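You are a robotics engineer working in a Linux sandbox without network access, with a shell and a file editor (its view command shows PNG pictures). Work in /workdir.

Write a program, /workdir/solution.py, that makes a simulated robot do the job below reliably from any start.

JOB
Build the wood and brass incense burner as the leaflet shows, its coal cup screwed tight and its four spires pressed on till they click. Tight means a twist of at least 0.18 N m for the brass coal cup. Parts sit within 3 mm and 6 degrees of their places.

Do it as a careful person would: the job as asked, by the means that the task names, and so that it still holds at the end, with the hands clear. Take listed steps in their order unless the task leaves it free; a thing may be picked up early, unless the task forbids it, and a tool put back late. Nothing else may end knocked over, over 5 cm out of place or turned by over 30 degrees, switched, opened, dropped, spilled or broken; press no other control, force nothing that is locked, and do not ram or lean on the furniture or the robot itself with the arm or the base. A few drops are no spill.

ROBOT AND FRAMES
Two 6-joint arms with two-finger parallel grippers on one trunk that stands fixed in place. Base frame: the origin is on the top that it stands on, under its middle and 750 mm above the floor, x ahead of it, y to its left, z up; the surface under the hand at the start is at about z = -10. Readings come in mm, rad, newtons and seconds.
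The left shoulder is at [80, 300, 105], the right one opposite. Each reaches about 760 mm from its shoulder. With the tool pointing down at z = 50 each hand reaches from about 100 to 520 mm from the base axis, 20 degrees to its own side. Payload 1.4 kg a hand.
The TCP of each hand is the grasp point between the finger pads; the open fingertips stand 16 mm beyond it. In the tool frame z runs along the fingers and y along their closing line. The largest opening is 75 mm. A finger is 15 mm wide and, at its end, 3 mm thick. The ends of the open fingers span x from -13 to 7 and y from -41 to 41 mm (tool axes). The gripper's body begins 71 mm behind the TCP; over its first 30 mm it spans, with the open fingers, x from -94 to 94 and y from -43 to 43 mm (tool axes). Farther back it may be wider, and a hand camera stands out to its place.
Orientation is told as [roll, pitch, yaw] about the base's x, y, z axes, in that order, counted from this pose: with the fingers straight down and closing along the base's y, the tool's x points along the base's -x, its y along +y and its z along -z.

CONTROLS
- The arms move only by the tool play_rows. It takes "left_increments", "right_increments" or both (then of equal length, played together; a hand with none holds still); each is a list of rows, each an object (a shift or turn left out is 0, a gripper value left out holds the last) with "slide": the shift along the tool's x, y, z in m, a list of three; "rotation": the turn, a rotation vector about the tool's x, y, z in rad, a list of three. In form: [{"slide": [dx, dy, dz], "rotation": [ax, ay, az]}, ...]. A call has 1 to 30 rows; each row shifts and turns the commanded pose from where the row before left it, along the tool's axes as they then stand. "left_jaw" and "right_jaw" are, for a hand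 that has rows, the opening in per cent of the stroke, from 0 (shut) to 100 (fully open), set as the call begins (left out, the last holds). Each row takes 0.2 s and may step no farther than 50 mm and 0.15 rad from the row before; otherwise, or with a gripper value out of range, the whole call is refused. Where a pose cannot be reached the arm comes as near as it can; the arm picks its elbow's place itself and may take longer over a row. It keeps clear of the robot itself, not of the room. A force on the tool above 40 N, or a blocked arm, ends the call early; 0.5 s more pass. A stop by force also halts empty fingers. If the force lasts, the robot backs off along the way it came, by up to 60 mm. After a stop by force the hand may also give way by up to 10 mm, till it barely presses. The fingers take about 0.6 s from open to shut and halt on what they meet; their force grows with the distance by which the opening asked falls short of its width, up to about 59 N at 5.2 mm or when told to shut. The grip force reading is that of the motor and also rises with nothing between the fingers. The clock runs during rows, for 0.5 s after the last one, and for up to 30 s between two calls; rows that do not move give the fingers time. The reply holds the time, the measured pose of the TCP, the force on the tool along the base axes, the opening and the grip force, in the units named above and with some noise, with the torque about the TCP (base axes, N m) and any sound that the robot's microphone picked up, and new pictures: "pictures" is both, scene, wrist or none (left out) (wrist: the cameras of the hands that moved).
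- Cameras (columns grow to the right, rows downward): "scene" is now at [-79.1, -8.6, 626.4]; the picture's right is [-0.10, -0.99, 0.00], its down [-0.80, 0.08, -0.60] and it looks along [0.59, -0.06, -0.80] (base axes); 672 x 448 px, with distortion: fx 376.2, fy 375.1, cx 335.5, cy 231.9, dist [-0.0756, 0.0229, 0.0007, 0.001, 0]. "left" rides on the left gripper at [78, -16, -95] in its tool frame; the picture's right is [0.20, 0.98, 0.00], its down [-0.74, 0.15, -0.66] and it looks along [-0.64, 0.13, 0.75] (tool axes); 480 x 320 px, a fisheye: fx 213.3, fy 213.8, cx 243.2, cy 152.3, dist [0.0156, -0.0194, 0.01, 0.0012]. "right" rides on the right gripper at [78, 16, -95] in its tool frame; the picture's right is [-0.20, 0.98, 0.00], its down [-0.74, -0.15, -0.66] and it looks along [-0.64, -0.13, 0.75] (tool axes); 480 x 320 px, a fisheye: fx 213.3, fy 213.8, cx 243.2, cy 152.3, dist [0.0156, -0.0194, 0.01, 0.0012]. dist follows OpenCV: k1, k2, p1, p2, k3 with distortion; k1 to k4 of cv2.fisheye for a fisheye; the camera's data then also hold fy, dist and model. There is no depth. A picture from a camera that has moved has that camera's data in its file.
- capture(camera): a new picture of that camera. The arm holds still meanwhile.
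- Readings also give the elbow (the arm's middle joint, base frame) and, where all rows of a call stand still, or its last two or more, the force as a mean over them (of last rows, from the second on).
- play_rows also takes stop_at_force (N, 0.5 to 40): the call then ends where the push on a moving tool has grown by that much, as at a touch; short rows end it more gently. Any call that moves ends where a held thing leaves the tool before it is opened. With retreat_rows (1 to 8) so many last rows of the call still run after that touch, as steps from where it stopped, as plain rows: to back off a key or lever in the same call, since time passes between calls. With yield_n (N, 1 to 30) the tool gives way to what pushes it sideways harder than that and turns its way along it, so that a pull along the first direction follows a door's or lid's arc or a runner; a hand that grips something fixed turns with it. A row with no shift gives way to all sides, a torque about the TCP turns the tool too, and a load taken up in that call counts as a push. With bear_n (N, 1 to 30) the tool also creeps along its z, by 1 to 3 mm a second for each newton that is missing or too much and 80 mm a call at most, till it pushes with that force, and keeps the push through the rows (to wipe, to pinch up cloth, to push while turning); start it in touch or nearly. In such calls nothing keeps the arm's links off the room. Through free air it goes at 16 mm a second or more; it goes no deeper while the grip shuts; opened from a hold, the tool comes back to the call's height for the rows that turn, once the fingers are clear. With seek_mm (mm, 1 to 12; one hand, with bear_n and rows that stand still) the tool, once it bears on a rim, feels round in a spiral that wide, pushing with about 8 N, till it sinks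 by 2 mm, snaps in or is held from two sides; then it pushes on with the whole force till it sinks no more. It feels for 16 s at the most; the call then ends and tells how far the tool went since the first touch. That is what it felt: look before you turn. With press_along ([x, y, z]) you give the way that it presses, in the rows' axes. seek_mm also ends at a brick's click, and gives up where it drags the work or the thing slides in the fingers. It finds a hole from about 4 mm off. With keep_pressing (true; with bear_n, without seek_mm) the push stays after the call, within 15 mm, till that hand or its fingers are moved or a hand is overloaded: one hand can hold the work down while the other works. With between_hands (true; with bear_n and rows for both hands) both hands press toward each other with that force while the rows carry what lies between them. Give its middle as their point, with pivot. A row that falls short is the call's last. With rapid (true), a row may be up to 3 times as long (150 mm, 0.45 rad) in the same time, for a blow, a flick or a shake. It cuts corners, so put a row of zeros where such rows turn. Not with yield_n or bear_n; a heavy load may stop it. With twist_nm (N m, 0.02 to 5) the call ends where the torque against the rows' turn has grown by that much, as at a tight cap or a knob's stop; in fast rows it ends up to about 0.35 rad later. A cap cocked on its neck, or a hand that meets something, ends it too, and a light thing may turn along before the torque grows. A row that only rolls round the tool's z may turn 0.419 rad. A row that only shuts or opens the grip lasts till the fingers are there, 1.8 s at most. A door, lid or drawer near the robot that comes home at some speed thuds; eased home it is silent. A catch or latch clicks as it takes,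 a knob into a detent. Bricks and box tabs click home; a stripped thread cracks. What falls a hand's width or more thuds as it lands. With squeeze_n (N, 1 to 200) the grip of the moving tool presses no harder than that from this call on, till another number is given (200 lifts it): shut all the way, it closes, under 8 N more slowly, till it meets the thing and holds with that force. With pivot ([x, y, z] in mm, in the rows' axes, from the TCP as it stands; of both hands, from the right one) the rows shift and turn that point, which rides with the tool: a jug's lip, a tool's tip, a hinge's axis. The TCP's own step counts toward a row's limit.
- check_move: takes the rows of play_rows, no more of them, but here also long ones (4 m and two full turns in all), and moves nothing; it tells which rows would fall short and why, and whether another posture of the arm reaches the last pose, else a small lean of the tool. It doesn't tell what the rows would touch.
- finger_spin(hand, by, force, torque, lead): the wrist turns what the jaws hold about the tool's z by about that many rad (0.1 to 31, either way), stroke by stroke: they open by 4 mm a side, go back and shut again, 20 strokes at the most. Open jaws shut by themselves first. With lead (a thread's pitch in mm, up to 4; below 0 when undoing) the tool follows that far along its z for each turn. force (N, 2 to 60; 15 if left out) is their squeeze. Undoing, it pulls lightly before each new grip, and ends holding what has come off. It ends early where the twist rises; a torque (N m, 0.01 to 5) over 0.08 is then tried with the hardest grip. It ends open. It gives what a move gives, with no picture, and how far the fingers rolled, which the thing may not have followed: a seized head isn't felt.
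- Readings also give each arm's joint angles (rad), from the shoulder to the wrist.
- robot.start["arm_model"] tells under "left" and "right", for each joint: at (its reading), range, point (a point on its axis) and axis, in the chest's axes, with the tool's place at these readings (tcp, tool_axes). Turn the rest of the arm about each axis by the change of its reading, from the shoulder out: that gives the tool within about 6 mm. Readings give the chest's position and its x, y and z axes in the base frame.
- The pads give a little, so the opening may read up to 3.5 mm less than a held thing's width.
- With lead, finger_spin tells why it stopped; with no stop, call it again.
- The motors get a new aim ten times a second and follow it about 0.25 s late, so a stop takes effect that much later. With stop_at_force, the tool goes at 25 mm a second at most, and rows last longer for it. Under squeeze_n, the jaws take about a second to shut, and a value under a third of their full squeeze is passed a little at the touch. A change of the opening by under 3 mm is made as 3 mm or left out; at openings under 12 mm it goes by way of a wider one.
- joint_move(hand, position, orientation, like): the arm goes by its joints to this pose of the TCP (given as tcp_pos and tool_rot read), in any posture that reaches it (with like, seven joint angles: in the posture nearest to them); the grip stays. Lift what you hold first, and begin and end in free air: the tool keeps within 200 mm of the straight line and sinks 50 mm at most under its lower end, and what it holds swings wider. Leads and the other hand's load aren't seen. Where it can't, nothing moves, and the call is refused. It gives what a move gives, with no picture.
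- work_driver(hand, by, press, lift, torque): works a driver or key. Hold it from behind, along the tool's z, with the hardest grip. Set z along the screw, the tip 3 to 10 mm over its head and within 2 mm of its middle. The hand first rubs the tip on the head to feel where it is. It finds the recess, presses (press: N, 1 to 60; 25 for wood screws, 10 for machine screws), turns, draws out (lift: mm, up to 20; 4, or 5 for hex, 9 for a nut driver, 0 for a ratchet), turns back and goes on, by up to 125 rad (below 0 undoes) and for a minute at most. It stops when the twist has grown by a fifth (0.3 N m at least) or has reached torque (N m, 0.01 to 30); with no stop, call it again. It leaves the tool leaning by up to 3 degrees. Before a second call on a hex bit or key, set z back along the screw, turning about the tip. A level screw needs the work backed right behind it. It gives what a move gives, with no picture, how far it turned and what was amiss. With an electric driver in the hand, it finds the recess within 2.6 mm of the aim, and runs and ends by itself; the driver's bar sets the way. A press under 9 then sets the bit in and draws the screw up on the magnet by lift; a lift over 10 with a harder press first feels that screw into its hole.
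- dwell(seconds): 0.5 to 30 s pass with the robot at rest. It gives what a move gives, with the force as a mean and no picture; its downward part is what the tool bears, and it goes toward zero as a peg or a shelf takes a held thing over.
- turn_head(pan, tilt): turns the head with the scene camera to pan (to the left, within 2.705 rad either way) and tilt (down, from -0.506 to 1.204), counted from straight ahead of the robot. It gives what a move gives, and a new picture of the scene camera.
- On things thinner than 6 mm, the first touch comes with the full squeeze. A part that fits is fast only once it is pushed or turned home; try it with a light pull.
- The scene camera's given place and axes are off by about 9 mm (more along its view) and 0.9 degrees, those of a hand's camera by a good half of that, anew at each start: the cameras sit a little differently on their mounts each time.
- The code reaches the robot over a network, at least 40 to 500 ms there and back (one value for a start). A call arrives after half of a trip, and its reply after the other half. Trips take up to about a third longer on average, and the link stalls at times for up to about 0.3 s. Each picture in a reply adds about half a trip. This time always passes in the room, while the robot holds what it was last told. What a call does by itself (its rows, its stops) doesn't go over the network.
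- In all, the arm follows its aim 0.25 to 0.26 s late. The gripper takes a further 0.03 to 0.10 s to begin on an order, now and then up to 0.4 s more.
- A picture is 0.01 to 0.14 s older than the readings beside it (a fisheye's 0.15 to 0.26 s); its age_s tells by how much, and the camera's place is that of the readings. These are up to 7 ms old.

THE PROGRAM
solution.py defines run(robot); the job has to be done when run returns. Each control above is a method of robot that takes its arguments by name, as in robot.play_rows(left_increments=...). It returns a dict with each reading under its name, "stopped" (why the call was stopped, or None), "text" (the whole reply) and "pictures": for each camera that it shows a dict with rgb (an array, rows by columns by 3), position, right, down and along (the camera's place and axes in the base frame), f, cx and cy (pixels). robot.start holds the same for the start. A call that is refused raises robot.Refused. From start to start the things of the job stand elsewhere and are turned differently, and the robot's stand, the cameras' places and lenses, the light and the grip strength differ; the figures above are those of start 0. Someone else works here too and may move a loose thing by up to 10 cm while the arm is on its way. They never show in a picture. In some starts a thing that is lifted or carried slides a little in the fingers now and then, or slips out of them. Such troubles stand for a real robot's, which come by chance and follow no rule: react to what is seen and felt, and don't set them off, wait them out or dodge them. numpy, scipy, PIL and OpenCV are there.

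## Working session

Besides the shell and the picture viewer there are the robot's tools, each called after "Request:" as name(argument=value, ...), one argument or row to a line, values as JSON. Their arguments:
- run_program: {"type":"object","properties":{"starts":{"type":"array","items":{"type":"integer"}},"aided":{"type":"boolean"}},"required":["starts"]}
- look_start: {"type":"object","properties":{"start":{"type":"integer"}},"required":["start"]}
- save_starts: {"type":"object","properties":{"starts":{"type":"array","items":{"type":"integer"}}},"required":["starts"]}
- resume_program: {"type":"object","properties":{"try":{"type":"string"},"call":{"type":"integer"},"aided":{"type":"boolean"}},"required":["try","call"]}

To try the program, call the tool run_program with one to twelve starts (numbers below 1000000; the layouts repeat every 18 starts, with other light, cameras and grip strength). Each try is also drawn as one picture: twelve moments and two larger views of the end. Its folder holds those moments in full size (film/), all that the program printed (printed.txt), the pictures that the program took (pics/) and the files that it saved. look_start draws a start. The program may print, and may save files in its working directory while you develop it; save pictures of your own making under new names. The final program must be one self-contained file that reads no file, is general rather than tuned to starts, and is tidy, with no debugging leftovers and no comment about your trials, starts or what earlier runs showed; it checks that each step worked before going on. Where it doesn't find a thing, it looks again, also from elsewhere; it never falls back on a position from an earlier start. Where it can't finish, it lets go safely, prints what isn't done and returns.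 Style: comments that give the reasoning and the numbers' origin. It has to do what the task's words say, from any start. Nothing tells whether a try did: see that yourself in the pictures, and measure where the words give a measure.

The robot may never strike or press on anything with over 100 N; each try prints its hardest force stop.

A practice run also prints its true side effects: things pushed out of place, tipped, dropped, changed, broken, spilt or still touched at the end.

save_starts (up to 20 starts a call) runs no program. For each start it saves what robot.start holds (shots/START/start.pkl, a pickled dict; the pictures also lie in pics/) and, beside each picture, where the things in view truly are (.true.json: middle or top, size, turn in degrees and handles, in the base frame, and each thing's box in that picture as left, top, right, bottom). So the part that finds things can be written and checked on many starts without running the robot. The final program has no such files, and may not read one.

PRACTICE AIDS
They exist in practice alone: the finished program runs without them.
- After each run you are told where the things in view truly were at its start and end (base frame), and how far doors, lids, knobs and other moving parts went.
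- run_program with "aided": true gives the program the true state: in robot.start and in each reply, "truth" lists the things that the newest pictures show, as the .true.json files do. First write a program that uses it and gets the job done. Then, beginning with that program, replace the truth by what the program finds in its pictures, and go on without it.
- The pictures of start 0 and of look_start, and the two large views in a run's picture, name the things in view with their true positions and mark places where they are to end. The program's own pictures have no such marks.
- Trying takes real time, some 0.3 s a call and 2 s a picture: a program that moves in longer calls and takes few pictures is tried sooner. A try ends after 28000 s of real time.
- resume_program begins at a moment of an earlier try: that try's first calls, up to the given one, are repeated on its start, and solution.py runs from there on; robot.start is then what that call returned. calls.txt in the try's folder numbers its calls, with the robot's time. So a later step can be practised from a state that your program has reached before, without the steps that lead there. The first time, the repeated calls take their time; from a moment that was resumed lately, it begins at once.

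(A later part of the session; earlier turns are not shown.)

```bash
cd /workdir && sed -n 1,420p solution.py
```

```text
import collections
import contextlib
import functools
import itertools

import cv2
import numpy as np
from scipy import ndimage
from scipy.linalg import block_diag
from scipy.sparse.csgraph import dijkstra
from scipy.spatial import ConvexHull
from scipy.spatial.transform import Rotation

# --------------------------------------------------------------------------------------
# Poses are 4 x 4 matrices in mm, alone or in stacks. A small motion is six numbers:
# a shift and a rotation vector.
# --------------------------------------------------------------------------------------

UP = np.array([0.0, 0.0, 1.0])
DOWN = np.diag([-1.0, 1.0, -1.0])  # the tool's axes at roll = pitch = yaw = 0
DEG = np.pi / 180
X, Y, Z = range(3)


def turn(axis, angle):
    """The rotation matrices about X, Y or Z."""
    result = np.tile(np.eye(3), np.shape(angle) + (1, 1))
    i, j = (axis + 1) % 3, (axis + 2) % 3
    result[..., i, i] = result[..., j, j] = np.cos(angle)
    result[..., j, i], result[..., i, j] = np.sin(angle), -np.sin(angle)
    return result


def rot(vector):
    return cv2.Rodrigues(np.array(vector, float))[0]


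def rotvec(matrix):
    return Rotation.from_matrix(matrix).as_rotvec()


def norm(v):
    return np.sqrt(np.square(v).sum(-1))


def unit(v):
    return np.asarray(v, float) / np.maximum(norm(v), 1e-9)[..., None]


def pose(place=(0, 0, 0), axes=np.eye(3)):
    stack = np.broadcast_shapes(np.shape(place)[:-1], np.shape(axes)[:-2])
    result = np.tile(np.eye(4), stack + (1, 1))
    result[..., :3, :3], result[..., :3, 3] = axes, place
    return result


def inverse(frame):
    return np.linalg.inv(frame)


def apply(frame, points):
    points = np.asarray(points, float)
    if points.ndim == 1:
        return frame[..., :3, :3] @ points + frame[..., :3, 3]
    return points @ np.swapaxes(frame[..., :3, :3], -1, -2) + frame[..., None, :3, 3]


def shifted(frame, shift):
    return pose(frame[..., :3, 3] + shift, frame[..., :3, :3])


def spun(frame, angle):
    """The pose turned about its own z."""
    return frame @ pose(axes=turn(Z, angle))


def about(point, axes):
    """The motion that turns by a rotation matrix about a point."""
    return pose(point - axes @ point, axes)


def nudged(frame, motion):
    """The pose after a small motion along its own axes."""
    return frame @ pose(motion[:3], rot(motion[3:]))


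def motion(start, end):
    """The small motion that nudges one pose into another."""
    step = inverse(start) @ end
    return np.r_[step[:3, 3], rotvec(step[:3, :3])]


def adjoint(frame):
    """The matrix that restates a small motion of a pose about the origin of its parent."""
    axes = frame[:3, :3]
    return np.block([[axes, np.cross(frame[:3, 3], axes.T).T], [0 * axes, axes]])


def bearing(vector):
    return np.arctan2(vector[..., 1], vector[..., 0])


def lean(frame):
    """The angle between a pose's z and that of its parent."""
    return np.arccos(np.clip(frame[..., 2, 2], -1, 1))


def between(a, b, share):
    axes = a[:3, :3] @ rot(share * motion(a, b)[3:])
    return pose(a[:3, 3] + share * (b[:3, 3] - a[:3, 3]), axes)


# --------------------------------------------------------------------------------------
# Shapes. Every part is made of round or square bodies, each given by its profile.
# --------------------------------------------------------------------------------------

TABLE, WOOD, BRASS, RED, BEECH, FINGER, HOLE, PAINT, ROOM = range(9)
# Usual colours of these materials as shares of the lit table's red, green and blue.
COLOURS = np.array([[0.85, 0.85, 0.85], [0.42, 0.25, 0.21], [0.62, 0.47, 0.14],
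                    [0.60, 0.15, 0.17], [0.85, 0.68, 0.48], [0.22, 0.24, 0.28],
                    [0.10, 0.06, 0.05], [0.65, 0.47, 0.18], [0.12, 0.12, 0.12]])
DARK = 0.25  # even in the hand's shadow the table is brighter than this
NEAR = 90  # mm; what is farther from the middle of an arm's link is no obstacle to it
CORNERS = np.array([[1.0, 1.0], [-1.0, 1.0], [-1.0, -1.0], [1.0, -1.0]])


def spaced(length, step):
    """Shares of a line's length, about a step apart and clear of its ends."""
    count = max(1, int(round(length / step)))
    return (np.arange(count) + 0.5) / count


class Body:
    """A closed profile of (half width, height), anticlockwise, swept round or square."""

    def __init__(self, material, profile, square=False, at=(0, 0, 0)):
        self.material, self.square, self.at = material, square, np.array(at, float)
        corners = np.array(profile, float)
        runs = np.roll(corners, -1, 0) - corners
        real = np.maximum(corners[:, 0], corners[:, 0] + runs[:, 0]) > 0  # not on the axis
        self.start, self.run = corners[real], runs[real]
        self.normal = unit(self.run[:, ::-1] * [1, -1])
        self.step = 3.0 if square else min(2.0, max(0.8, corners[:, 0].max() / 6))
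        self.middle = self.at + UP * (corners[:, 1].min() + corners[:, 1].max()) / 2
        self.extent = np.hypot(corners[:, 0].max() * (1.42 if square else 1),
                               np.ptp(corners[:, 1]) / 2) + 0.1
        self.flank = np.array([[*(a + s * d), *d, *n] for a, d, n
                               in zip(self.start, self.run, self.normal) if abs(n[0]) > 0.05
                               for s in spaced(norm(d), self.step)])
        self.creases = np.array(list(self._creases()))
        # Distances from the profile, in half millimetres and out to NEAR, are kept as a table.
        cells = np.round(2 * (corners + [0, NEAR])).astype(np.int32)
        inside = cv2.fillPoly(np.zeros(cells.max(0)[::-1] + 2 * NEAR, np.uint8), [cells], 1)
        self.field = (ndimage.distance_transform_edt(1 - inside)
                      - ndimage.distance_transform_edt(inside)).astype(np.float32) / 2

    def _creases(self):
        """Rows of a point on a sharp edge, its direction, and the two faces' normals."""
        for (r, z), n, m in zip(self.start, self.normal, np.roll(self.normal, 1, 0)):
            if r == 0:
                continue
            faces = [[0, 1, 0], [n[0], 0, n[1]], [m[0], 0, m[1]]]
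            if self.square:
                for side, s in itertools.product(range(4), spaced(2 * r, self.step)):
                    yield np.array([[r, r * (2 * s - 1), z]] + faces) @ turn(Z, side * np.pi / 2)
            else:
                for s in spaced(2 * np.pi * r, self.step):
                    yield np.array([[r, 0, z]] + faces) @ turn(Z, 2 * np.pi * s)
        for side, (r, z, dr, dz, nr, nz) in itertools.product(range(4 * self.square), self.flank):
            yield np.array([[r, r, z], unit([dr, dr, dz]), [nr, 0, nz],
                            [0, nr, nz]]) @ turn(Z, side * np.pi / 2)

    def edges(self, eye):
        """Points and directions of the outline seen from the eye, and of plain creases."""
        eye = eye - self.at
        point, along, one, two = self.creases.transpose(1, 0, 2)
        sees_one, sees_two = ((eye - point) * one).sum(1) > 0, ((eye - point) * two).sum(1) > 0
        keep = (sees_one != sees_two) | (sees_one & ((one * two).sum(1) < 0.5))
        point, along = [point[keep]], [along[keep]]
        if not self.square:
            r, z, dr, dz, nr, nz = self.flank.T
            cosine = (r - nz * (eye[2] - z) / nr) / max(np.hypot(*eye[:2]), 1e-6)
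            keep = abs(cosine) < 1
            for side in (1, -1):
                a = np.arctan2(eye[1], eye[0]) + side * np.arccos(np.clip(cosine, -1, 1))
                point.append(np.c_[r * np.cos(a), r * np.sin(a), z][keep])
                along.append(unit(np.c_[dr * np.cos(a), dr * np.sin(a), dz])[keep])
        return np.vstack(point) + self.at, np.vstack(along)

    def width(self, x, y):
        return np.maximum(abs(x), abs(y)) if self.square else np.hypot(x, y)

    def distance(self, points):
        x, y, z = np.moveaxis(points - self.at, -1, 0)
        rows, columns = self.field.shape
        return self.field[np.clip(2 * (z + NEAR) + 0.5, 0, rows - 1).astype(int),
                          np.minimum(2 * self.width(x, y) + 0.5, columns - 1).astype(int)]

    def trace(self, eye, rays):
        """How far each ray from the eye goes before it meets this body."""
        depth = np.full(len(rays), np.inf)
        near = norm(np.cross(rays, self.middle - eye)) < self.extent
        if not near.any():
            return depth
        (ex, ey, ez), (x, y, z) = eye - self.at, rays[near].T[:, :, None]
        nr, nz = self.normal.T
        rest = (self.normal * self.start).sum(1) - nz * ez
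        with np.errstate(all='ignore'):
            if self.square:
                t = np.array([(rest - nr * e) / (nr * d + nz * z)
                              for e, d in ((ex, x), (-ex, -x), (ey, y), (-ey, -y))])
            else:
                a = nr ** 2 * (x * x + y * y) - (nz * z) ** 2
                b = nr ** 2 * (ex * x + ey * y) + rest * nz * z
                c = nr ** 2 * (ex * ex + ey * ey) - rest ** 2
                root = np.sqrt(np.maximum(b * b - a * c, 0))
                t = np.array([(-b - root) / a, (-b + root) / a])
            dr = self.width(ex + t * x, ey + t * y) - self.start[:, 0]
            dz = ez + t * z - self.start[:, 1]
            share = (dr * self.run[:, 0] + dz * self.run[:, 1]) / norm(self.run) ** 2
            met = (abs(dr * nr + dz * nz) < 0.01) & (share >= 0) & (share <= 1) & (t > 0)
        depth[near] = np.where(met, t, np.inf).min((0, 2))
        return depth


class Shape:
    """Bodies, and marks (closed polygons such as painted panels) on their faces."""

    def __init__(self, bodies, marks=()):
        self.bodies = bodies
        rows = [[*(a + s * (b - a)), *unit(b - a), *polygon.mean(0), outside, inside]
                for polygon, inside, outside in marks
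                for a, b in zip(polygon, np.roll(polygon, -1, 0)) for s in spaced(norm(b - a), 3)]
        self.marks = np.array(rows).reshape(-1, 11)


def ring(radius, x, y, z, count=16):
    a = 2 * np.pi * np.arange(count) / count
    return np.c_[x + radius * np.cos(a), y + radius * np.sin(a), np.full(count, z)]


def panels(half_width, height, slope, half_size, pitch, diamond):
    """The painted panels on four sloping sides, each with a row of five red diamonds."""
    tips = diamond * np.array([[1, 0], [0, 1], [-1, 0], [0, -1]])
    flat = [(CORNERS * half_size, PAINT, WOOD)] + [(tips + [i * pitch, 0], RED, PAINT)
                                                   for i in range(-2, 3)]
    face = pose([half_width, 0, height], turn(Y, slope))
    return [(apply(pose(axes=turn(Z, side * np.pi / 2)) @ face, polygon @ np.eye(3)[1:]), *paints)
            for side in range(4) for polygon, *paints in flat]


class Block:
    """A convex body between two cross-sections."""

    def __init__(self, material, first, second, capped):
        corners = np.vstack([first, second])
        self.material, self.middle = material, corners.mean(0)
        self.extent = norm(corners - self.middle).max()
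        self.planes = np.unique(ConvexHull(corners).equations.round(6), axis=0)
        lines = list(zip(first, second)) + list(zip(first, np.roll(first, 1, 0))) * capped
        self.lines = np.array([[a + s * (b - a), unit(b - a)] for a, b in lines
                               for s in spaced(norm(b - a), 1.5)])

    def edges(self, eye):
        normals, offsets = self.planes[:, :3], self.planes[:, 3]
        on = abs(self.lines[:, 0] @ normals.T + offsets) < 0.01
        facing = normals @ eye + offsets > 0
        outline = self.lines[(on & facing).any(1) & (on & ~facing).any(1)]
        return outline[:, 0], outline[:, 1]

    def distance(self, points):
        return (points @ self.planes[:, :3].T + self.planes[:, 3]).max(-1)

    def trace(self, eye, rays):
        slope = rays @ self.planes[:, :3].T + 1e-12
        t = -(self.planes[:, :3] @ eye + self.planes[:, 3]) / slope
        enter, leave = np.where(slope < 0, t, 0).max(1), np.where(slope > 0, t, np.inf).min(1)
        return np.where(enter < leave, enter, np.inf)


# A finger's cross-sections from the tip back, fitted to the hand cameras' pictures:
# z, rear x, front x, and the inner and outer y counted from the pad.
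FINGER_SECTIONS = [(16, -5.6, 5.3, 0.15, 2.75), (3.9, -16.6, 5.3, 0.15, 5.0),
                   (-11, -30.5, 5.3, 1.0, 7.65), (-42, -58.5, 5.6, 2.9, 20.4),
                   (-66, -80, 6, 3, 26)]


@functools.lru_cache(None)
def fingers(opening, pieces=4):
    blocks = []
    for side in (1, -1):
        cuts = [np.array([[x, side * (opening / 2 + y), z] for x, y in
                          ((rear, inner), (front, inner), (front, outer), (rear, outer))])
                for z, rear, front, inner, outer in FINGER_SECTIONS]
        blocks += [Block(FINGER, cuts[i], cuts[i + 1], i == 0) for i in range(pieces)]
    return Shape(blocks)


class Balls:
    """Balls that stand in for an arm where it hides things."""

    material = FINGER

    def __init__(self, middles, radii):
        self.middles, self.radii = middles, radii

    def trace(self, eye, rays):
        ahead = rays @ (self.middles - eye).T
        inside = self.radii ** 2 + ahead ** 2 - norm(self.middles - eye) ** 2
        return np.where((inside > 0) & (ahead > 0), ahead, np.inf).min(1)


# --------------------------------------------------------------------------------------
# The parts. Their profiles were fitted to close pictures, to about 0.3 mm. A part's origin
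# is the middle of its lower end, and its z points up when it is in its place.
# --------------------------------------------------------------------------------------

FOOT_TOP, ROD_TOP = 53.9, 150.6
TENON, SHAFT = 11.0, 64.0  # a pillar's ends, and its length between them (the spindle's too)
HEAD_FLOOR, HEAD_RIM, PIN = 22.0, 48.0, 8.5
CUP_RIM, DOME_LIP = 54.0, 6.2
THREAD, PITCH = 4.0, 1.0  # how far the cup is screwed down, and how far with each turn
WALL_SLOPE = np.arctan2(60 - 46.1, HEAD_RIM - HEAD_FLOOR)  # of the head's outer faces
SPINS = np.arange(0, 360, 15) * DEG


def mirrored(half, length):
    return half + [(r, length - z) for r, z in half[::-1]]


def grip(point, depth, tilt, axes=np.eye(3)):
    """The tool with a point at some depth between its pads, and its camera side tilted down."""
    return pose(point, axes @ turn(Y, -tilt * DEG) @ DOWN) @ pose([1, 0, -depth])


class Kind:
    """A kind of thing. The first of its bodies is the main one."""

    def __init__(self, name, bodies, marks=()):
        self.name, self.shape, self.body = name, Shape(bodies, marks), bodies[0]


class Part(Kind):
    """A kind of round or square thing.

    rests: the leans, in degrees, in which it can lie on the table, the usual one first;
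    width: between the pads when it is held; hold: the height on it that the pads take;
    depth: how far beyond the TCP that is; tilts: the tool's, in degrees, the best first;
    travel: how far it sinks from where it first meets its peg or hole to its seat;
    weight: in newtons."""

    def __init__(self, name, bodies, marks=(), rests=(0,), width=0, hold=0, depth=0, tilts=(),
                 travel=0, weight=0.3):
        super().__init__(name, bodies, marks)
        self.rests, self.width, self.hold, self.depth = rests, width, hold, depth
        self.travel, self.weight = travel, weight
        self.radius, self.height = self.body.start.max(0)
        self.reversal = pose(UP * self.height, DOWN)  # turns it end for end
        self.spins = SPINS[::6] if self.body.square else SPINS
        self.grips = [(grip(UP * hold, depth, tilt), abs(tilt - tilts[0]) / 40) for tilt in tilts]
        # A few points on its edges, about a centimetre apart, stand for it when it is carried.
        points = np.vstack([body.creases[:, 0] + body.at for body in bodies])
        cells = points // min(self.radius, 15)
        self.skin = points[np.unique(cells, axis=0, return_index=True)[1]]

    def span(self, hold):
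        """Its width between the pads in a grip, which is the tool's pose in its own frame."""
        return self.height if abs(hold[2, 1]) > 0.9 else self.width

    def resting(self, rest, headings):
        """Its poses on a level face, with its middle over that face's origin."""
        sine, cosine = np.sin(rest * DEG), np.cos(rest * DEG)
        place = [-sine * self.height / 2, 0, (self.body.start @ [sine, -cosine]).max()]
        return pose(axes=turn(Z, headings)) @ pose(place, turn(Y, rest * DEG))


FOOT = Part('foot',
            [Body(WOOD, [(0, 0), (62, 0), (62, 11.4), (58, 11.4), (43.9, 39.9), (46, 40),
                         (46, FOOT_TOP), (0, FOOT_TOP)], square=True),
             Body(BRASS, [(0, FOOT_TOP), (2.8, FOOT_TOP), (2.8, ROD_TOP - 1.5), (1.6, ROD_TOP),
                          (0, ROD_TOP)])],
            [(ring(4.8, *corner * 30, FOOT_TOP), HOLE, WOOD) for corner in CORNERS]
            + panels(51.6, 26.1, -25.3 * DEG, (35, 9.2), 12.6, 6),
            width=5.6, hold=137, weight=3.5)
HOLDER = Part('pillar holder', [Body(BEECH, [(0, 0), (50, 0), (50, 20), (0, 20)], square=True)])
TIN = Part('tin of polish', [Body(BRASS, [(0, 0), (39.5, 0), (39.5, 28), (0, 28)])])
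SPINDLE = Part('spindle',
               [Body(RED, mirrored([(0, 0), (12.7, 0), (12.7, 7.7), (7.9, 14), (11.4, 23),
                                    (12.2, 29)], SHAFT))],
               [(ring(4, 0, 0, SHAFT), HOLE, RED)],
               rests=(0, 90), width=26, hold=60, depth=5,
               tilts=(30, 20, 10, 0, -12, 40, 50, 60, 72), travel=ROD_TOP - FOOT_TOP)
PILLAR = Part('pillar',
              [Body(WOOD, mirrored([(0, 0), (3.2, 0), (4.35, 1.5), (4.35, TENON), (8.8, TENON),
                                    (8.8, 18.2), (8.1, 24.3), (6.5, 27.4), (8.2, 40.8)],
                                   SHAFT + 2 * TENON))],
              rests=(90,), width=18, hold=70, depth=5, tilts=(24, 32, 14, 2, -12, 42, 52, 62, 74),
              travel=TENON)
HEAD = Part('head',
            [Body(WOOD, [(0, 0), (46.1, 0), (46.1, 21.7), (60, HEAD_RIM), (45.1, HEAD_RIM),
                         (36, HEAD_FLOOR), (0, HEAD_FLOOR)], square=True)]
            + [Body(BRASS, [(0, 0), (2.3, 0), (2.3, PIN - 1), (1.4, PIN), (0, PIN)],
                    at=(*corner * 53, HEAD_RIM)) for corner in CORNERS],
            [(ring(3.7, 0, 0, HEAD_FLOOR), HOLE, WOOD)]
            + panels(53.3, 35, WALL_SLOPE, (38.5, 9.3), 13.8, 6.2),
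            width=13.5, weight=1.8, travel=ROD_TOP - FOOT_TOP - SHAFT)
CUP = Part('coal cup',
           [Body(BRASS, [(0, 0), (15.7, 0), (15.5, 15.6), (23.8, 25.4), (27.3, 37.6),
                         (27.5, CUP_RIM), (25, CUP_RIM), (24.5, 38), (15, 23), (0, 23)])],
           rests=(0, 71), width=55, weight=1.5, hold=46, depth=6, tilts=(28, 18, 5, -8, 38, 48, 58),
           travel=HEAD.travel - HEAD_FLOOR)
SPIRE = Part('spire',
             [Body(BRASS, [(0, 0), (7.3, 0), (7.3, 2.7), (6.5, 5), (7.3, 7.5), (7.2, 16.7),
                           (4.6, 23.2), (1, 33), (0, 33)])],
             [(ring(3, 0, 0, 0)[::-1], HOLE, BRASS)],
             rests=(90, 0), width=14.5, hold=13, depth=10, tilts=(30, 20, 10, 0, 40, 48, 56),
             travel=PIN)
DOME = Part('dome',
            [Body(BRASS, [(0, 0), (24, 0), (24, DOME_LIP), (28, DOME_LIP), (27.2, 8.5), (23.6, 16),
                          (18.5, 22), (12, 26.8), (5.4, 31), (6.8, 35), (6.8, 45.6), (0, 50.5)])],
```

Request:
run_program(
  starts=[300,301,302,303,304,305,306,307,308,309,310,311],
)

```text
start 300: the program ran to its end; ended at 1198 s after 766 calls; force stops 0; side effects: none; picture: runs/088_start300/film.png
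truly, at the start (base frame, mm): incense burner foot middle [323.0, -90.0, 69.0], turned -40.0 degrees; turned pillar middle [289.0, 120.0, 46.0], turned -75.0 degrees; turned pillar middle [303.0, 70.0, 46.0], turned -75.0 degrees; turned pillar middle [239.0, 107.0, 46.0], turned -75.0 degrees; turned pillar middle [252.0, 57.0, 46.0], turned -75.0 degrees; red middle spindle middle [542.0, 37.0, 26.0], turned 15.0 degrees; incense burner head middle [430.0, -285.0, 22.0], turned 104.0 degrees; pierced brass dome middle [210.0, -510.0, 19.0], turned 173.0 degrees; brass coal cup middle [298.0, -312.0, 21.0], turned -178.0 degrees; brass corner spire middle [198.0, 217.0, 2.0], turned 6.0 degrees; brass corner spire middle [221.0, 273.0, 2.0], turned 111.0 degrees; brass corner spire middle [391.0, 25.0, 2.0], turned 142.0 degrees; brass corner spire middle [454.0, -74.0, 2.0], turned -132.0 degrees; pillar holder middle [271.0, 88.0, 4.0], turned -75.0 degrees; leaflet middle [702.0, -33.0, 127.0], turned -94.0 degrees; tin of brass polish middle [662.0, -574.0, 8.0], turned -82.0 degrees
truly, at the end (base frame, mm): incense burner foot middle [323.0, -91.0, 69.0], turned -41.0 degrees; turned pillar middle [365.0, -88.0, 80.0], turned -146.0 degrees; turned pillar middle [320.0, -48.0, 80.0], turned -42.0 degrees; turned pillar middle [326.0, -133.0, 80.0], turned -71.0 degrees; turned pillar middle [281.0, -93.0, 80.0], turned -131.0 degrees; red middle spindle middle [323.0, -91.0, 80.0], turned -11.0 degrees; incense burner head middle [323.0, -90.0, 140.0], turned 48.0 degrees; pierced brass dome middle [323.0, -91.0, 206.0], turned -78.0 degrees; brass coal cup middle [323.0, -91.0, 161.0], turned 143.0 degrees; brass corner spire middle [319.0, -16.0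, 176.0], turned 123.0 degrees; brass corner spire middle [249.0, -95.0, 176.0], turned 109.0 degrees; brass corner spire middle [327.0, -165.0, 176.0], turned -153.0 degrees; brass corner spire middle [397.0, -86.0, 176.0], turned 111.0 degrees
The incense burner is built.

start 301: the program ran to its end; ended at 1119 s after 762 calls; force stops 0; side effects: none; picture: runs/088_start301/film.png
truly, at the start (base frame, mm): incense burner foot middle [318.0, -120.0, 71.0], turned 89.0 degrees; turned pillar middle [390.0, 105.0, 48.0], turned -102.0 degrees; turned pillar middle [379.0, 54.0, 48.0], turned -102.0 degrees; turned pillar middle [339.0, 116.0, 48.0], turned -102.0 degrees; turned pillar middle [328.0, 65.0, 48.0], turned -102.0 degrees; red middle spindle middle [206.0, 294.0, 28.0], turned -27.0 degrees; incense burner head middle [249.0, -355.0, 24.0], turned 78.0 degrees; pierced brass dome middle [381.0, -395.0, 21.0], turned 0.0 degrees; brass coal cup middle [396.0, -297.0, 23.0], turned 6.0 degrees; brass corner spire middle [244.0, 192.0, 3.0], turned 0.0 degrees; brass corner spire middle [307.0, 224.0, 3.0], turned 53.0 degrees; brass corner spire middle [454.0, 96.0, 3.0], turned 130.0 degrees; brass corner spire middle [135.0, -26.0, 3.0], turned 89.0 degrees; pillar holder middle [359.0, 85.0, 6.0], turned -102.0 degrees; leaflet middle [638.0, 37.0, 128.0], turned -84.0 degrees; tin of brass polish middle [649.0, -583.0, 10.0], turned -80.0 degrees
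truly, at the end (base frame, mm): incense burner foot middle [318.0, -122.0, 71.0], turned 89.0 degrees; turned pillar middle [288.0, -91.0, 82.0], turned -122.0 degrees; turned pillar middle [287.0, -151.0, 82.0], turned -122.0 degrees; red middle spindle middle [318.0, -121.0, 82.0], turned -85.0 degrees; incense burner head middle [318.0, -122.0, 142.0], turned 178.0 degrees; pierced brass dome middle [317.0, -122.0, 208.0], turned 39.0 degrees; brass coal cup middle [318.0, -122.0, 163.0], turned -25.0 degrees; brass corner spire middle [267.0, -68.0, 178.0], turned 120.0 degrees; brass corner spire middle [372.0, -71.0, 178.0], turned 119.0 degrees; brass corner spire middle [264.0, -173.0, 178.0], turned -178.0 degrees; brass corner spire middle [369.0, -176.0, 178.0], turned -138.0 degrees
Taking it up anew: the coal cup is not where it was.
Taking it up anew: the spire does not click.
The incense burner is built.

start 302: the program ran to its end; ended at 1266 s after 790 calls; force stops 0; side effects: none; picture: runs/088_start302/film.png
truly, at the start (base frame, mm): incense burner foot middle [399.0, 91.0, 69.0], turned 2.0 degrees; turned pillar middle [250.0, 219.0, 46.0], turned -97.0 degrees; turned pillar middle [243.0, 168.0, 46.0], turned -97.0 degrees; turned pillar middle [198.0, 226.0, 46.0], turned -97.0 degrees; turned pillar middle [192.0, 174.0, 46.0], turned -97.0 degrees; red middle spindle middle [394.0, -47.0, 26.0], turned 172.0 degrees; incense burner head middle [260.0, -188.0, 22.0], turned 93.0 degrees; pierced brass dome middle [191.0, 12.0, 19.0], turned -178.0 degrees; brass coal cup middle [125.0, -199.0, 21.0], turned -115.0 degrees; brass corner spire middle [290.0, 59.0, 1.0], turned 104.0 degrees; brass corner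 spire middle [411.0, 246.0, 1.0], turned 90.0 degrees; brass corner spire middle [404.0, 379.0, 1.0], turned 145.0 degrees; brass corner spire middle [111.0, 181.0, 1.0], turned -123.0 degrees; pillar holder middle [221.0, 197.0, 4.0], turned -97.0 degrees; leaflet middle [638.0, 177.0, 126.0], turned -99.0 degrees; tin of brass polish middle [660.0, -398.0, 8.0], turned -81.0 degrees
truly, at the end (base frame, mm): incense burner foot middle [393.0, 95.0, 69.0], turned 1.0 degrees; turned pillar middle [363.0, 64.0, 80.0], turned -105.0 degrees; turned pillar middle [363.0, 124.0, 80.0], turned -134.0 degrees; red middle spindle middle [392.0, 95.0, 80.0], turned -173.0 degrees; incense burner head middle [393.0, 95.0, 139.0], turned 90.0 degrees; pierced brass dome middle [392.0, 95.0, 205.0], turned -148.0 degrees; brass coal cup middle [393.0, 95.0, 160.0], turned -87.0 degrees; brass corner spire middle [446.0, 42.0, 176.0], turned -120.0 degrees; brass corner spire middle [340.0, 147.0, 176.0], turned 140.0 degrees; brass corner spire middle [341.0, 42.0, 176.0], turned -163.0 degrees; brass corner spire middle [445.0, 147.0, 176.0], turned -158.0 degrees
Taking it up anew: the spire needs another grip.
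Taking it up anew: the spire needs another grip.
The incense burner is built.

start 303: the program ran to its end; ended at 1428 s after 934 calls; force stops 0; side effects: none; picture: runs/088_start303/film.png
truly, at the start (base frame, mm): incense burner foot middle [340.0, -177.0, 73.0], turned -87.0 degrees; turned pillar middle [128.0, 131.0, 50.0], turned -64.0 degrees; turned pillar middle [151.0, 84.0, 50.0], turned -64.0 degrees; turned pillar middle [82.0, 108.0, 50.0], turned -64.0 degrees; turned pillar middle [104.0, 61.0, 50.0], turned -64.0 degrees; red middle spindle middle [155.0, -13.0, 30.0], turned -138.0 degrees; incense burner head middle [271.0, 38.0, 26.0], turned 173.0 degrees; pierced brass dome middle [275.0, -338.0, 23.0], turned 1.0 degrees; brass coal cup middle [194.0, -160.0, 25.0], turned 91.0 degrees; brass corner spire middle [161.0, 219.0, 5.0], turned 136.0 degrees; brass corner spire middle [214.0, 306.0, 5.0], turned 131.0 degrees; brass corner spire middle [339.0, 188.0, 5.0], turned -35.0 degrees; brass corner spire middle [403.0, 208.0, 5.0], turned 30.0 degrees; leaflet middle [582.0, 152.0, 130.0], turned -94.0 degrees; tin of brass polish middle [616.0, -429.0, 12.0], turned -77.0 degrees; pillar holder middle [116.0, 96.0, 8.0], turned -64.0 degrees
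truly, at the end (base frame, mm): incense burner foot middle [340.0, -174.0, 73.0], turned -89.0 degrees; turned pillar middle [309.0, -204.0, 84.0], turned -90.0 degrees; turned pillar middle [310.0, -143.0, 84.0], turned -60.0 degrees; turned pillar middle [369.0, -204.0, 84.0], turned -165.0 degrees; red middle spindle middle [339.0, -174.0, 84.0], turned 168.0 degrees; incense burner head middle [340.0, -173.0, 143.0], turned 180.0 degrees; pierced brass dome middle [339.0, -173.0, 209.0], turned 61.0 degrees; brass coal cup middle [340.0, -174.0, 164.0], turned 63.0 degrees; brass corner spire middle [287.0, -226.0, 180.0], turned 146.0 degrees; brass corner spire middle [393.0, -121.0, 180.0], turned 134.0 degrees; brass corner spire middle [392.0, -226.0, 180.0], turned 105.0 degrees; brass corner spire middle [288.0, -121.0, 180.0], turned 120.0 degrees
Taking it up anew: the spire needs another grip.
Taking it up anew: the spire needs another grip.
The incense burner is built.

start 304: the program ran to its end; ended at 1243 s after 755 calls; force stops 0; side effects: none; picture: runs/088_start304/film.png
truly, at the start (base frame, mm): incense burner foot middle [212.0, -26.0, 75.0], turned 105.0 degrees; turned pillar middle [293.0, 155.0, 51.0], turned -96.0 degrees; turned pillar middle [288.0, 103.0, 51.0], turned -96.0 degrees; turned pillar middle [242.0, 161.0, 51.0], turned -96.0 degrees; turned pillar middle [236.0, 109.0, 51.0], turned -96.0 degrees; red middle spindle middle [486.0, 29.0, 31.0], turned 23.0 degrees; incense burner head middle [365.0, -227.0, 27.0], turned -172.0 degrees; pierced brass dome middle [372.0, -86.0, 24.0], turned -49.0 degrees; brass coal cup middle [498.0, -182.0, 26.0], turned -129.0 degrees; brass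 corner spire middle [301.0, 307.0, 7.0], turned -144.0 degrees; brass corner spire middle [396.0, 99.0, 7.0], turned 118.0 degrees; brass corner spire middle [271.0, 400.0, 7.0], turned -114.0 degrees; brass corner spire middle [450.0, 100.0, 7.0], turned -150.0 degrees; pillar holder middle [265.0, 132.0, 9.0], turned -96.0 degrees; tin of brass polish middle [664.0, -529.0, 13.0], turned -83.0 degrees; leaflet middle [676.0, 13.0, 132.0], turned -94.0 degrees
truly, at the end (base frame, mm): incense burner foot middle [212.0, -28.0, 75.0], turned 104.0 degrees; turned pillar middle [175.0, -6.0, 85.0], turned -91.0 degrees; turned pillar middle [189.0, -64.0, 85.0], turned -107.0 degrees; turned pillar middle [234.0, 9.0, 85.0], turned -122.0 degrees; incense burner head middle [211.0, -27.0, 145.0], turned -167.0 degrees; pierced brass dome middle [210.0, -27.0, 211.0], turned -35.0 degrees; brass coal cup middle [212.0, -28.0, 166.0], turned -157.0 degrees; brass corner spire middle [251.0, 36.0, 182.0], turned 135.0 degrees; brass corner spire middle [172.0, -90.0, 182.0], turned 106.0 degrees; brass corner spire middle [148.0, 12.0, 182.0], turned 132.0 degrees; brass corner spire middle [274.0, -67.0, 182.0], turned -83.0 degrees
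The incense burner is built.

start 305: the program ran to its end; ended at 1190 s after 755 calls; force stops 0; side effects: none; picture: runs/088_start305/film.png
truly, at the start (base frame, mm): incense burner foot middle [297.0, -208.0, 68.0], turned -71.0 degrees; turned pillar middle [238.0, 104.0, 45.0], turned -83.0 degrees; turned pillar middle [245.0, 52.0, 45.0], turned -83.0 degrees; turned pillar middle [186.0, 97.0, 45.0], turned -83.0 degrees; turned pillar middle [193.0, 46.0, 45.0], turned -83.0 degrees; red middle spindle middle [454.0, -124.0, 25.0], turned -35.0 degrees; incense burner head middle [382.0, -391.0, 21.0], turned -68.0 degrees; pierced brass dome middle [107.0, -117.0, 18.0], turned 35.0 degrees; brass coal cup middle [155.0, -542.0, 20.0], turned -77.0 degrees; brass corner spire middle [461.0, 73.0, 0.0], turned 91.0 degrees; brass corner spire middle [246.0, -54.0, 0.0], turned -131.0 degrees; brass corner spire middle [151.0, -41.0, 0.0], turned 79.0 degrees; brass corner spire middle [337.0, -73.0, 0.0], turned -13.0 degrees; pillar holder middle [215.0, 75.0, 3.0], turned -83.0 degrees; leaflet middle [600.0, -7.0, 126.0], turned -88.0 degrees; tin of brass polish middle [593.0, -599.0, 7.0], turned -80.0 degrees
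truly, at the end (base frame, mm): incense burner foot middle [297.0, -207.0, 68.0], turned -74.0 degrees; turned pillar middle [334.0, -228.0, 79.0], turned -180.0 degrees; turned pillar middle [318.0, -170.0, 79.0], turned -90.0 degrees; turned pillar middle [277.0, -244.0, 79.0], turned -105.0 degrees; turned pillar middle [260.0, -187.0, 79.0], turned -180.0 degrees; red middle spindle middle [297.0, -208.0, 79.0], turned -30.0 degrees; incense burner head middle [297.0, -207.0, 139.0], turned 15.0 degrees; pierced brass dome middle [297.0, -208.0, 205.0], turned -69.0 degrees; brass coal cup middle [297.0, -207.0, 160.0], turned -12.0 degrees; brass corner spire middle [362.0, -244.0, 175.0], turned -143.0 degrees; brass corner spire middle [233.0, -170.0, 175.0], turned 119.0 degrees; brass corner spire middle [261.0, -272.0, 175.0], turned 149.0 degrees; brass corner spire middle [334.0, -143.0, 175.0], turned -179.0 degrees
Taking it up anew: the coal cup is not where it was.
The incense burner is built.

start 306: the program ran to its end; ended at 1178 s after 817 calls; force stops 0; side effects: none; picture: runs/088_start306/film.png
truly, at the start (base frame, mm): incense burner foot middle [413.0, -102.0, 69.0], turned -170.0 degrees; turned pillar middle [277.0, 87.0, 46.0], turned -111.0 degrees; turned pillar middle [258.0, 39.0, 46.0], turned -111.0 degrees; turned pillar middle [229.0, 106.0, 46.0], turned -111.0 degrees; turned pillar middle [210.0, 58.0, 46.0], turned -111.0 degrees; red middle spindle middle [366.0, 84.0, 26.0], turned -139.0 degrees; incense burner head middle [461.0, -376.0, 22.0], turned 179.0 degrees; pierced brass dome middle [296.0, -210.0, 19.0], turned -116.0 degrees; brass coal cup middle [469.0, -571.0, 21.0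], turned -158.0 degrees; brass corner spire middle [430.0, 195.0, 2.0], turned 36.0 degrees; brass corner spire middle [381.0, 141.0, 2.0], turned -1.0 degrees; brass corner spire middle [352.0, 25.0, 2.0], turned 36.0 degrees; brass corner spire middle [261.0, -52.0, 2.0], turned -51.0 degrees; pillar holder middle [244.0, 73.0, 4.0], turned -111.0 degrees; leaflet middle [639.0, -33.0, 127.0], turned -94.0 degrees; tin of brass polish middle [703.0, -534.0, 8.0], turned -75.0 degrees
truly, at the end (base frame, mm): incense burner foot middle [360.0, -76.0, 69.0], turned -172.0 degrees; turned pillar middle [385.0, -42.0, 80.0], turned -128.0 degrees; turned pillar middle [326.0, -50.0, 80.0], turned -98.0 degrees; turned pillar middle [334.0, -109.0, 80.0], turned -128.0 degrees; red middle spindle middle [359.0, -76.0, 80.0], turned -165.0 degrees; incense burner head middle [360.0, -75.0, 140.0], turned -83.0 degrees; pierced brass dome middle [359.0, -75.0, 206.0], turned -78.0 degrees; brass coal cup middle [360.0, -76.0, 161.0], turned -150.0 degrees; brass corner spire middle [405.0, -17.0, 176.0], turned 134.0 degrees; brass corner spire middle [301.0, -30.0, 176.0], turned 130.0 degrees; brass corner spire middle [418.0, -121.0, 176.0], turned -131.0 degrees; brass corner spire middle [314.0, -134.0, 176.0], turned -158.0 degrees
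Taking it up anew: the head is not where it was.
The incense burner is built.

start 307: the program ran to its end; ended at 1120 s after 727 calls; force stops 0; side effects: none; picture: runs/088_start307/film.png
truly, at the start (base frame, mm): incense burner foot middle [307.0, -35.0, 66.0], turned 91.0 degrees; turned pillar middle [306.0, 137.0, 42.0], turned -78.0 degrees; turned pillar middle [317.0, 86.0, 42.0], turned -78.0 degrees; turned pillar middle [255.0, 126.0, 42.0], turned -78.0 degrees; turned pillar middle [266.0, 75.0, 42.0], turned -78.0 degrees; red middle spindle middle [104.0, 71.0, 22.0], turned 111.0 degrees; incense burner head middle [442.0, -320.0, 18.0], turned -3.0 degrees; pierced brass dome middle [493.0, -525.0, 15.0], turned -141.0 degrees; brass coal cup middle [266.0, -187.0, 17.0], turned -79.0 degrees; brass corner spire middle [454.0, -11.0, -2.0], turned 112.0 degrees; brass corner spire middle [445.0, 286.0, -2.0], turned 168.0 degrees; brass corner spire middle [412.0, 60.0, -2.0], turned 70.0 degrees; brass corner spire middle [476.0, 75.0, -2.0], turned 28.0 degrees; leaflet middle [625.0, 195.0, 123.0], turned -90.0 degrees; pillar holder middle [286.0, 106.0, 0.0], turned -78.0 degrees; tin of brass polish middle [723.0, -473.0, 4.0], turned -75.0 degrees
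truly, at the end (base frame, mm): incense burner foot middle [307.0, -34.0, 66.0], turned 90.0 degrees; turned pillar middle [277.0, -64.0, 76.0], turned -76.0 degrees; turned pillar middle [336.0, -64.0, 76.0], turned -76.0 degrees; turned pillar middle [277.0, -4.0, 76.0], turned -76.0 degrees; red middle spindle middle [306.0, -34.0, 76.0], turned 67.0 degrees; incense burner head middle [307.0, -34.0, 136.0], turned -1.0 degrees; pierced brass dome middle [307.0, -34.0, 202.0], turned -66.0 degrees; brass coal cup middle [307.0, -34.0, 157.0], turned -109.0 degrees; brass corner spire middle [360.0, 18.0, 173.0], turned 75.0 degrees; brass corner spire middle [255.0, 19.0, 173.0], turned -176.0 degrees; brass corner spire middle [359.0, -87.0, 172.0], turned 123.0 degrees; brass corner spire middle [254.0, -86.0, 173.0], turned 152.0 degrees
The incense burner is built.

start 308: the program ran to its end; ended at 1489 s after 946 calls; force stops 0; side effects: none; picture: runs/088_start308/film.png
truly, at the start (base frame, mm): incense burner foot middle [428.0, -143.0, 68.0], turned 141.0 degrees; turned pillar middle [362.0, 153.0, 44.0], turned -120.0 degrees; turned pillar middle [336.0, 108.0, 44.0], turned -120.0 degrees; turned pillar middle [317.0, 179.0, 44.0], turned -120.0 degrees; turned pillar middle [291.0, 134.0, 44.0], turned -120.0 degrees; red middle spindle middle [429.0, 222.0, 24.0], turned 26.0 degrees; incense burner head middle [223.0, -119.0, 20.0], turned -140.0 degrees; pierced brass dome middle [355.0, -340.0, 17.0], turned 133.0 degrees; brass coal cup middle [496.0, -365.0, 19.0], turned 179.0 degrees; brass corner spire middle [116.0, 221.0, 0.0], turned -45.0 degrees; brass corner spire middle [182.0, 229.0, 0.0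], turned -96.0 degrees; brass corner spire middle [309.0, 40.0, 0.0], turned 145.0 degrees; brass corner spire middle [207.0, 99.0, 0.0], turned 38.0 degrees; pillar holder middle [327.0, 144.0, 2.0], turned -120.0 degrees; leaflet middle [599.0, 186.0, 125.0], turned -90.0 degrees; tin of brass polish middle [705.0, -492.0, 6.0], turned -77.0 degrees
truly, at the end (base frame, mm): incense burner foot middle [419.0, -145.0, 68.0], turned 138.0 degrees; turned pillar middle [421.0, -188.0, 78.0], turned -102.0 degrees; turned pillar middle [417.0, -103.0, 78.0], turned 18.0 degrees; turned pillar middle [461.0, -143.0, 78.0], turned 168.0 degrees; turned pillar middle [377.0, -148.0, 78.0], turned -118.0 degrees; red middle spindle middle [418.0, -145.0, 78.0], turned 1.0 degrees; incense burner head middle [419.0, -145.0, 138.0], turned -133.0 degrees; pierced brass dome middle [420.0, -145.0, 204.0], turned 150.0 degrees; brass coal cup middle [419.0, -145.0, 159.0], turned 93.0 degrees; brass corner spire middle [493.0, -142.0, 175.0], turned 121.0 degrees; brass corner spire middle [416.0, -71.0, 175.0], turned 137.0 degrees; brass corner spire middle [422.0, -219.0, 175.0], turned -146.0 degrees; brass corner spire middle [345.0, -148.0, 175.0], turned -98.0 degrees
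Taking it up anew: the pillar is not where it was.
Taking it up anew: the right arm stopped: stopped in row 22 (right hand): the held thing left the tool; the commanded pose is now the measured one.
Taking it up anew: the left arm stopped: stopped in row 30 (left hand): the held thing left the tool; the commanded pose is now the measured one.
The incense burner is built.

start 309: the program ran to its end; ended at 1165 s after 785 calls; force stops 0; side effects: none; picture: runs/088_start309/film.png
truly, at the start (base frame, mm): incense burner foot middle [400.0, -187.0, 70.0], turned -49.0 degrees; turned pillar middle [319.0, 62.0, 47.0], turned -94.0 degrees; turned pillar middle [315.0, 10.0, 47.0], turned -94.0 degrees; turned pillar middle [267.0, 65.0, 47.0], turned -94.0 degrees; turned pillar middle [263.0, 13.0, 47.0], turned -94.0 degrees; red middle spindle middle [319.0, 199.0, 26.0], turned 106.0 degrees; incense burner head middle [420.0, -475.0, 23.0], turned -151.0 degrees; pierced brass dome middle [229.0, -454.0, 20.0], turned 36.0 degrees; brass coal cup middle [472.0, -336.0, 22.0], turned 154.0 degrees; brass corner spire middle [166.0, -53.0, 2.0], turned 111.0 degrees; brass corner spire middle [261.0, 263.0, 2.0], turned 152.0 degrees; brass corner spire middle [199.0, 52.0, 2.0], turned -92.0 degrees; brass corner spire middle [380.0, 114.0, 2.0], turned 7.0 degrees; leaflet middle [552.0, 135.0, 127.0], turned -90.0 degrees; pillar holder middle [291.0, 37.0, 5.0], turned -94.0 degrees; tin of brass polish middle [667.0, -586.0, 9.0], turned -81.0 degrees
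truly, at the end (base frame, mm): incense burner foot middle [402.0, -188.0, 70.0], turned -49.0 degrees; turned pillar middle [444.0, -191.0, 80.0], turned -155.0 degrees; turned pillar middle [406.0, -146.0, 80.0], turned -50.0 degrees; turned pillar middle [399.0, -230.0, 80.0], turned -80.0 degrees; turned pillar middle [360.0, -184.0, 80.0], turned -155.0 degrees; red middle spindle middle [403.0, -189.0, 80.0], turned 71.0 degrees; incense burner head middle [402.0, -188.0, 140.0], turned -140.0 degrees; pierced brass dome middle [401.0, -188.0, 206.0], turned 122.0 degrees; brass coal cup middle [402.0, -188.0, 161.0], turned 45.0 degrees; brass corner spire middle [395.0, -262.0, 177.0], turned 179.0 degrees; brass corner spire middle [476.0, -195.0, 177.0], turned 86.0 degrees; brass corner spire middle [409.0, -114.0, 177.0], turned 134.0 degrees; brass corner spire middle [328.0, -181.0, 177.0], turned 126.0 degrees
Taking it up anew: the pillar does not sit right.
The incense burner is built.

start 310: the program ran to its end; ended at 1169 s after 791 calls; force stops 0; side effects: none; picture: runs/088_start310/film.png
truly, at the start (base frame, mm): incense burner foot middle [284.0, -118.0, 71.0], turned 11.0 degrees; turned pillar middle [373.0, 164.0, 48.0], turned -90.0 degrees; turned pillar middle [373.0, 112.0, 48.0], turned -90.0 degrees; turned pillar middle [321.0, 164.0, 48.0], turned -90.0 degrees; turned pillar middle [321.0, 112.0, 48.0], turned -90.0 degrees; red middle spindle middle [359.0, 292.0, 28.0], turned -28.0 degrees; incense burner head middle [249.0, -399.0, 24.0], turned -147.0 degrees; pierced brass dome middle [513.0, -202.0, 21.0], turned 109.0 degrees; brass coal cup middle [522.0, -103.0, 23.0], turned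 49.0 degrees; brass corner spire middle [335.0, -11.0, 3.0], turned -158.0 degrees; brass corner spire middle [323.0, 239.0, 3.0], turned 90.0 degrees; brass corner spire middle [158.0, 38.0, 3.0], turned 113.0 degrees; brass corner spire middle [310.0, 316.0, 3.0], turned 32.0 degrees; pillar holder middle [347.0, 138.0, 6.0], turned -90.0 degrees; leaflet middle [597.0, 206.0, 128.0], turned -107.0 degrees; tin of brass polish middle [647.0, -496.0, 10.0], turned -84.0 degrees
truly, at the end (base frame, mm): incense burner foot middle [283.0, -120.0, 71.0], turned 10.0 degrees; turned pillar middle [249.0, -96.0, 82.0], turned -95.0 degrees; turned pillar middle [308.0, -86.0, 82.0], turned -111.0 degrees; turned pillar middle [259.0, -155.0, 82.0], turned -81.0 degrees; red middle spindle middle [283.0, -120.0, 82.0], turned -89.0 degrees; incense burner head middle [283.0, -120.0, 141.0], turned -81.0 degrees; pierced brass dome middle [283.0, -121.0, 207.0], turned 118.0 degrees; brass coal cup middle [283.0, -120.0, 162.0], turned -17.0 degrees; brass corner spire middle [240.0, -180.0, 178.0], turned 102.0 degrees; brass corner spire middle [327.0, -60.0, 178.0], turned -75.0 degrees; brass corner spire middle [343.0, -164.0, 178.0], turned -140.0 degrees; brass corner spire middle [223.0, -76.0, 178.0], turned 115.0 degrees
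Taking it up anew: the right arm stopped: stopped in row 14 (right hand): the held thing left the tool; the commanded pose is now the measured one.
Taking it up anew: the left arm stopped: stopped in row 4 (left hand): the held thing left the tool; the commanded pose is now the measured one.
The incense burner is built.

start 311: the program ran to its end; ended at 2553 s after 1097 calls; force stops 0; side effects: none; picture: runs/088_start311/film.png
truly, at the start (base frame, mm): incense burner foot middle [258.0, -16.0, 75.0], turned -129.0 degrees; turned pillar middle [176.0, 188.0, 51.0], turned -66.0 degrees; turned pillar middle [197.0, 140.0, 51.0], turned -66.0 degrees; turned pillar middle [128.0, 166.0, 51.0], turned -66.0 degrees; turned pillar middle [149.0, 119.0, 51.0], turned -66.0 degrees; red middle spindle middle [201.0, 333.0, 31.0], turned 23.0 degrees; incense burner head middle [295.0, -239.0, 27.0], turned 13.0 degrees; pierced brass dome middle [456.0, -235.0, 24.0], turned 36.0 degrees; brass coal cup middle [131.0, -207.0, 26.0], turned 21.0 degrees; brass corner spire middle [484.0, 114.0, 7.0], turned -160.0 degrees; brass corner spire middle [433.0, 121.0, 7.0], turned 14.0 degrees; brass corner spire middle [456.0, 264.0, 7.0], turned -47.0 degrees; leaflet middle [629.0, 157.0, 132.0], turned -91.0 degrees; pillar holder middle [162.0, 153.0, 9.0], turned -66.0 degrees; tin of brass polish middle [663.0, -396.0, 13.0], turned -77.0 degrees
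truly, at the end (base frame, mm): incense burner foot middle [256.0, -14.0, 75.0], turned -131.0 degrees; turned pillar middle [259.0, -56.0, 85.0], turned -117.0 degrees; turned pillar middle [214.0, -16.0, 85.0], turned -177.0 degrees; turned pillar middle [254.0, 28.0, 85.0], turned -87.0 degrees; incense burner head middle [256.0, -14.0, 145.0], turned 137.0 degrees; pierced brass dome middle [456.0, -235.0, 24.0], turned 36.0 degrees; brass coal cup middle [256.0, -14.0, 166.0], turned 13.0 degrees; brass corner spire middle [257.0, -36.0, 147.0], turned 110.0 degrees; brass corner spire middle [331.0, -11.0, 182.0], turned 127.0 degrees; brass corner spire middle [253.0, 60.0, 182.0], turned 115.0 degrees; brass corner spire middle [182.0, -17.0, 182.0], turned 108.0 degrees
Taking it up anew: the right arm stopped: stopped in row 3 (right hand): the arm was blocked (hand on something outside); the commanded pose is now the measured one.
Taking it up anew: the fingers closed to 5.0 mm on the spire.
Taking it up anew: the spire is not where it was.
Taking it up anew: the spire is not where it was.
Taking it up anew: no hand can bring the spire to its place.
Giving up: the spire cannot be found. Not fitted: spire, dome.
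```

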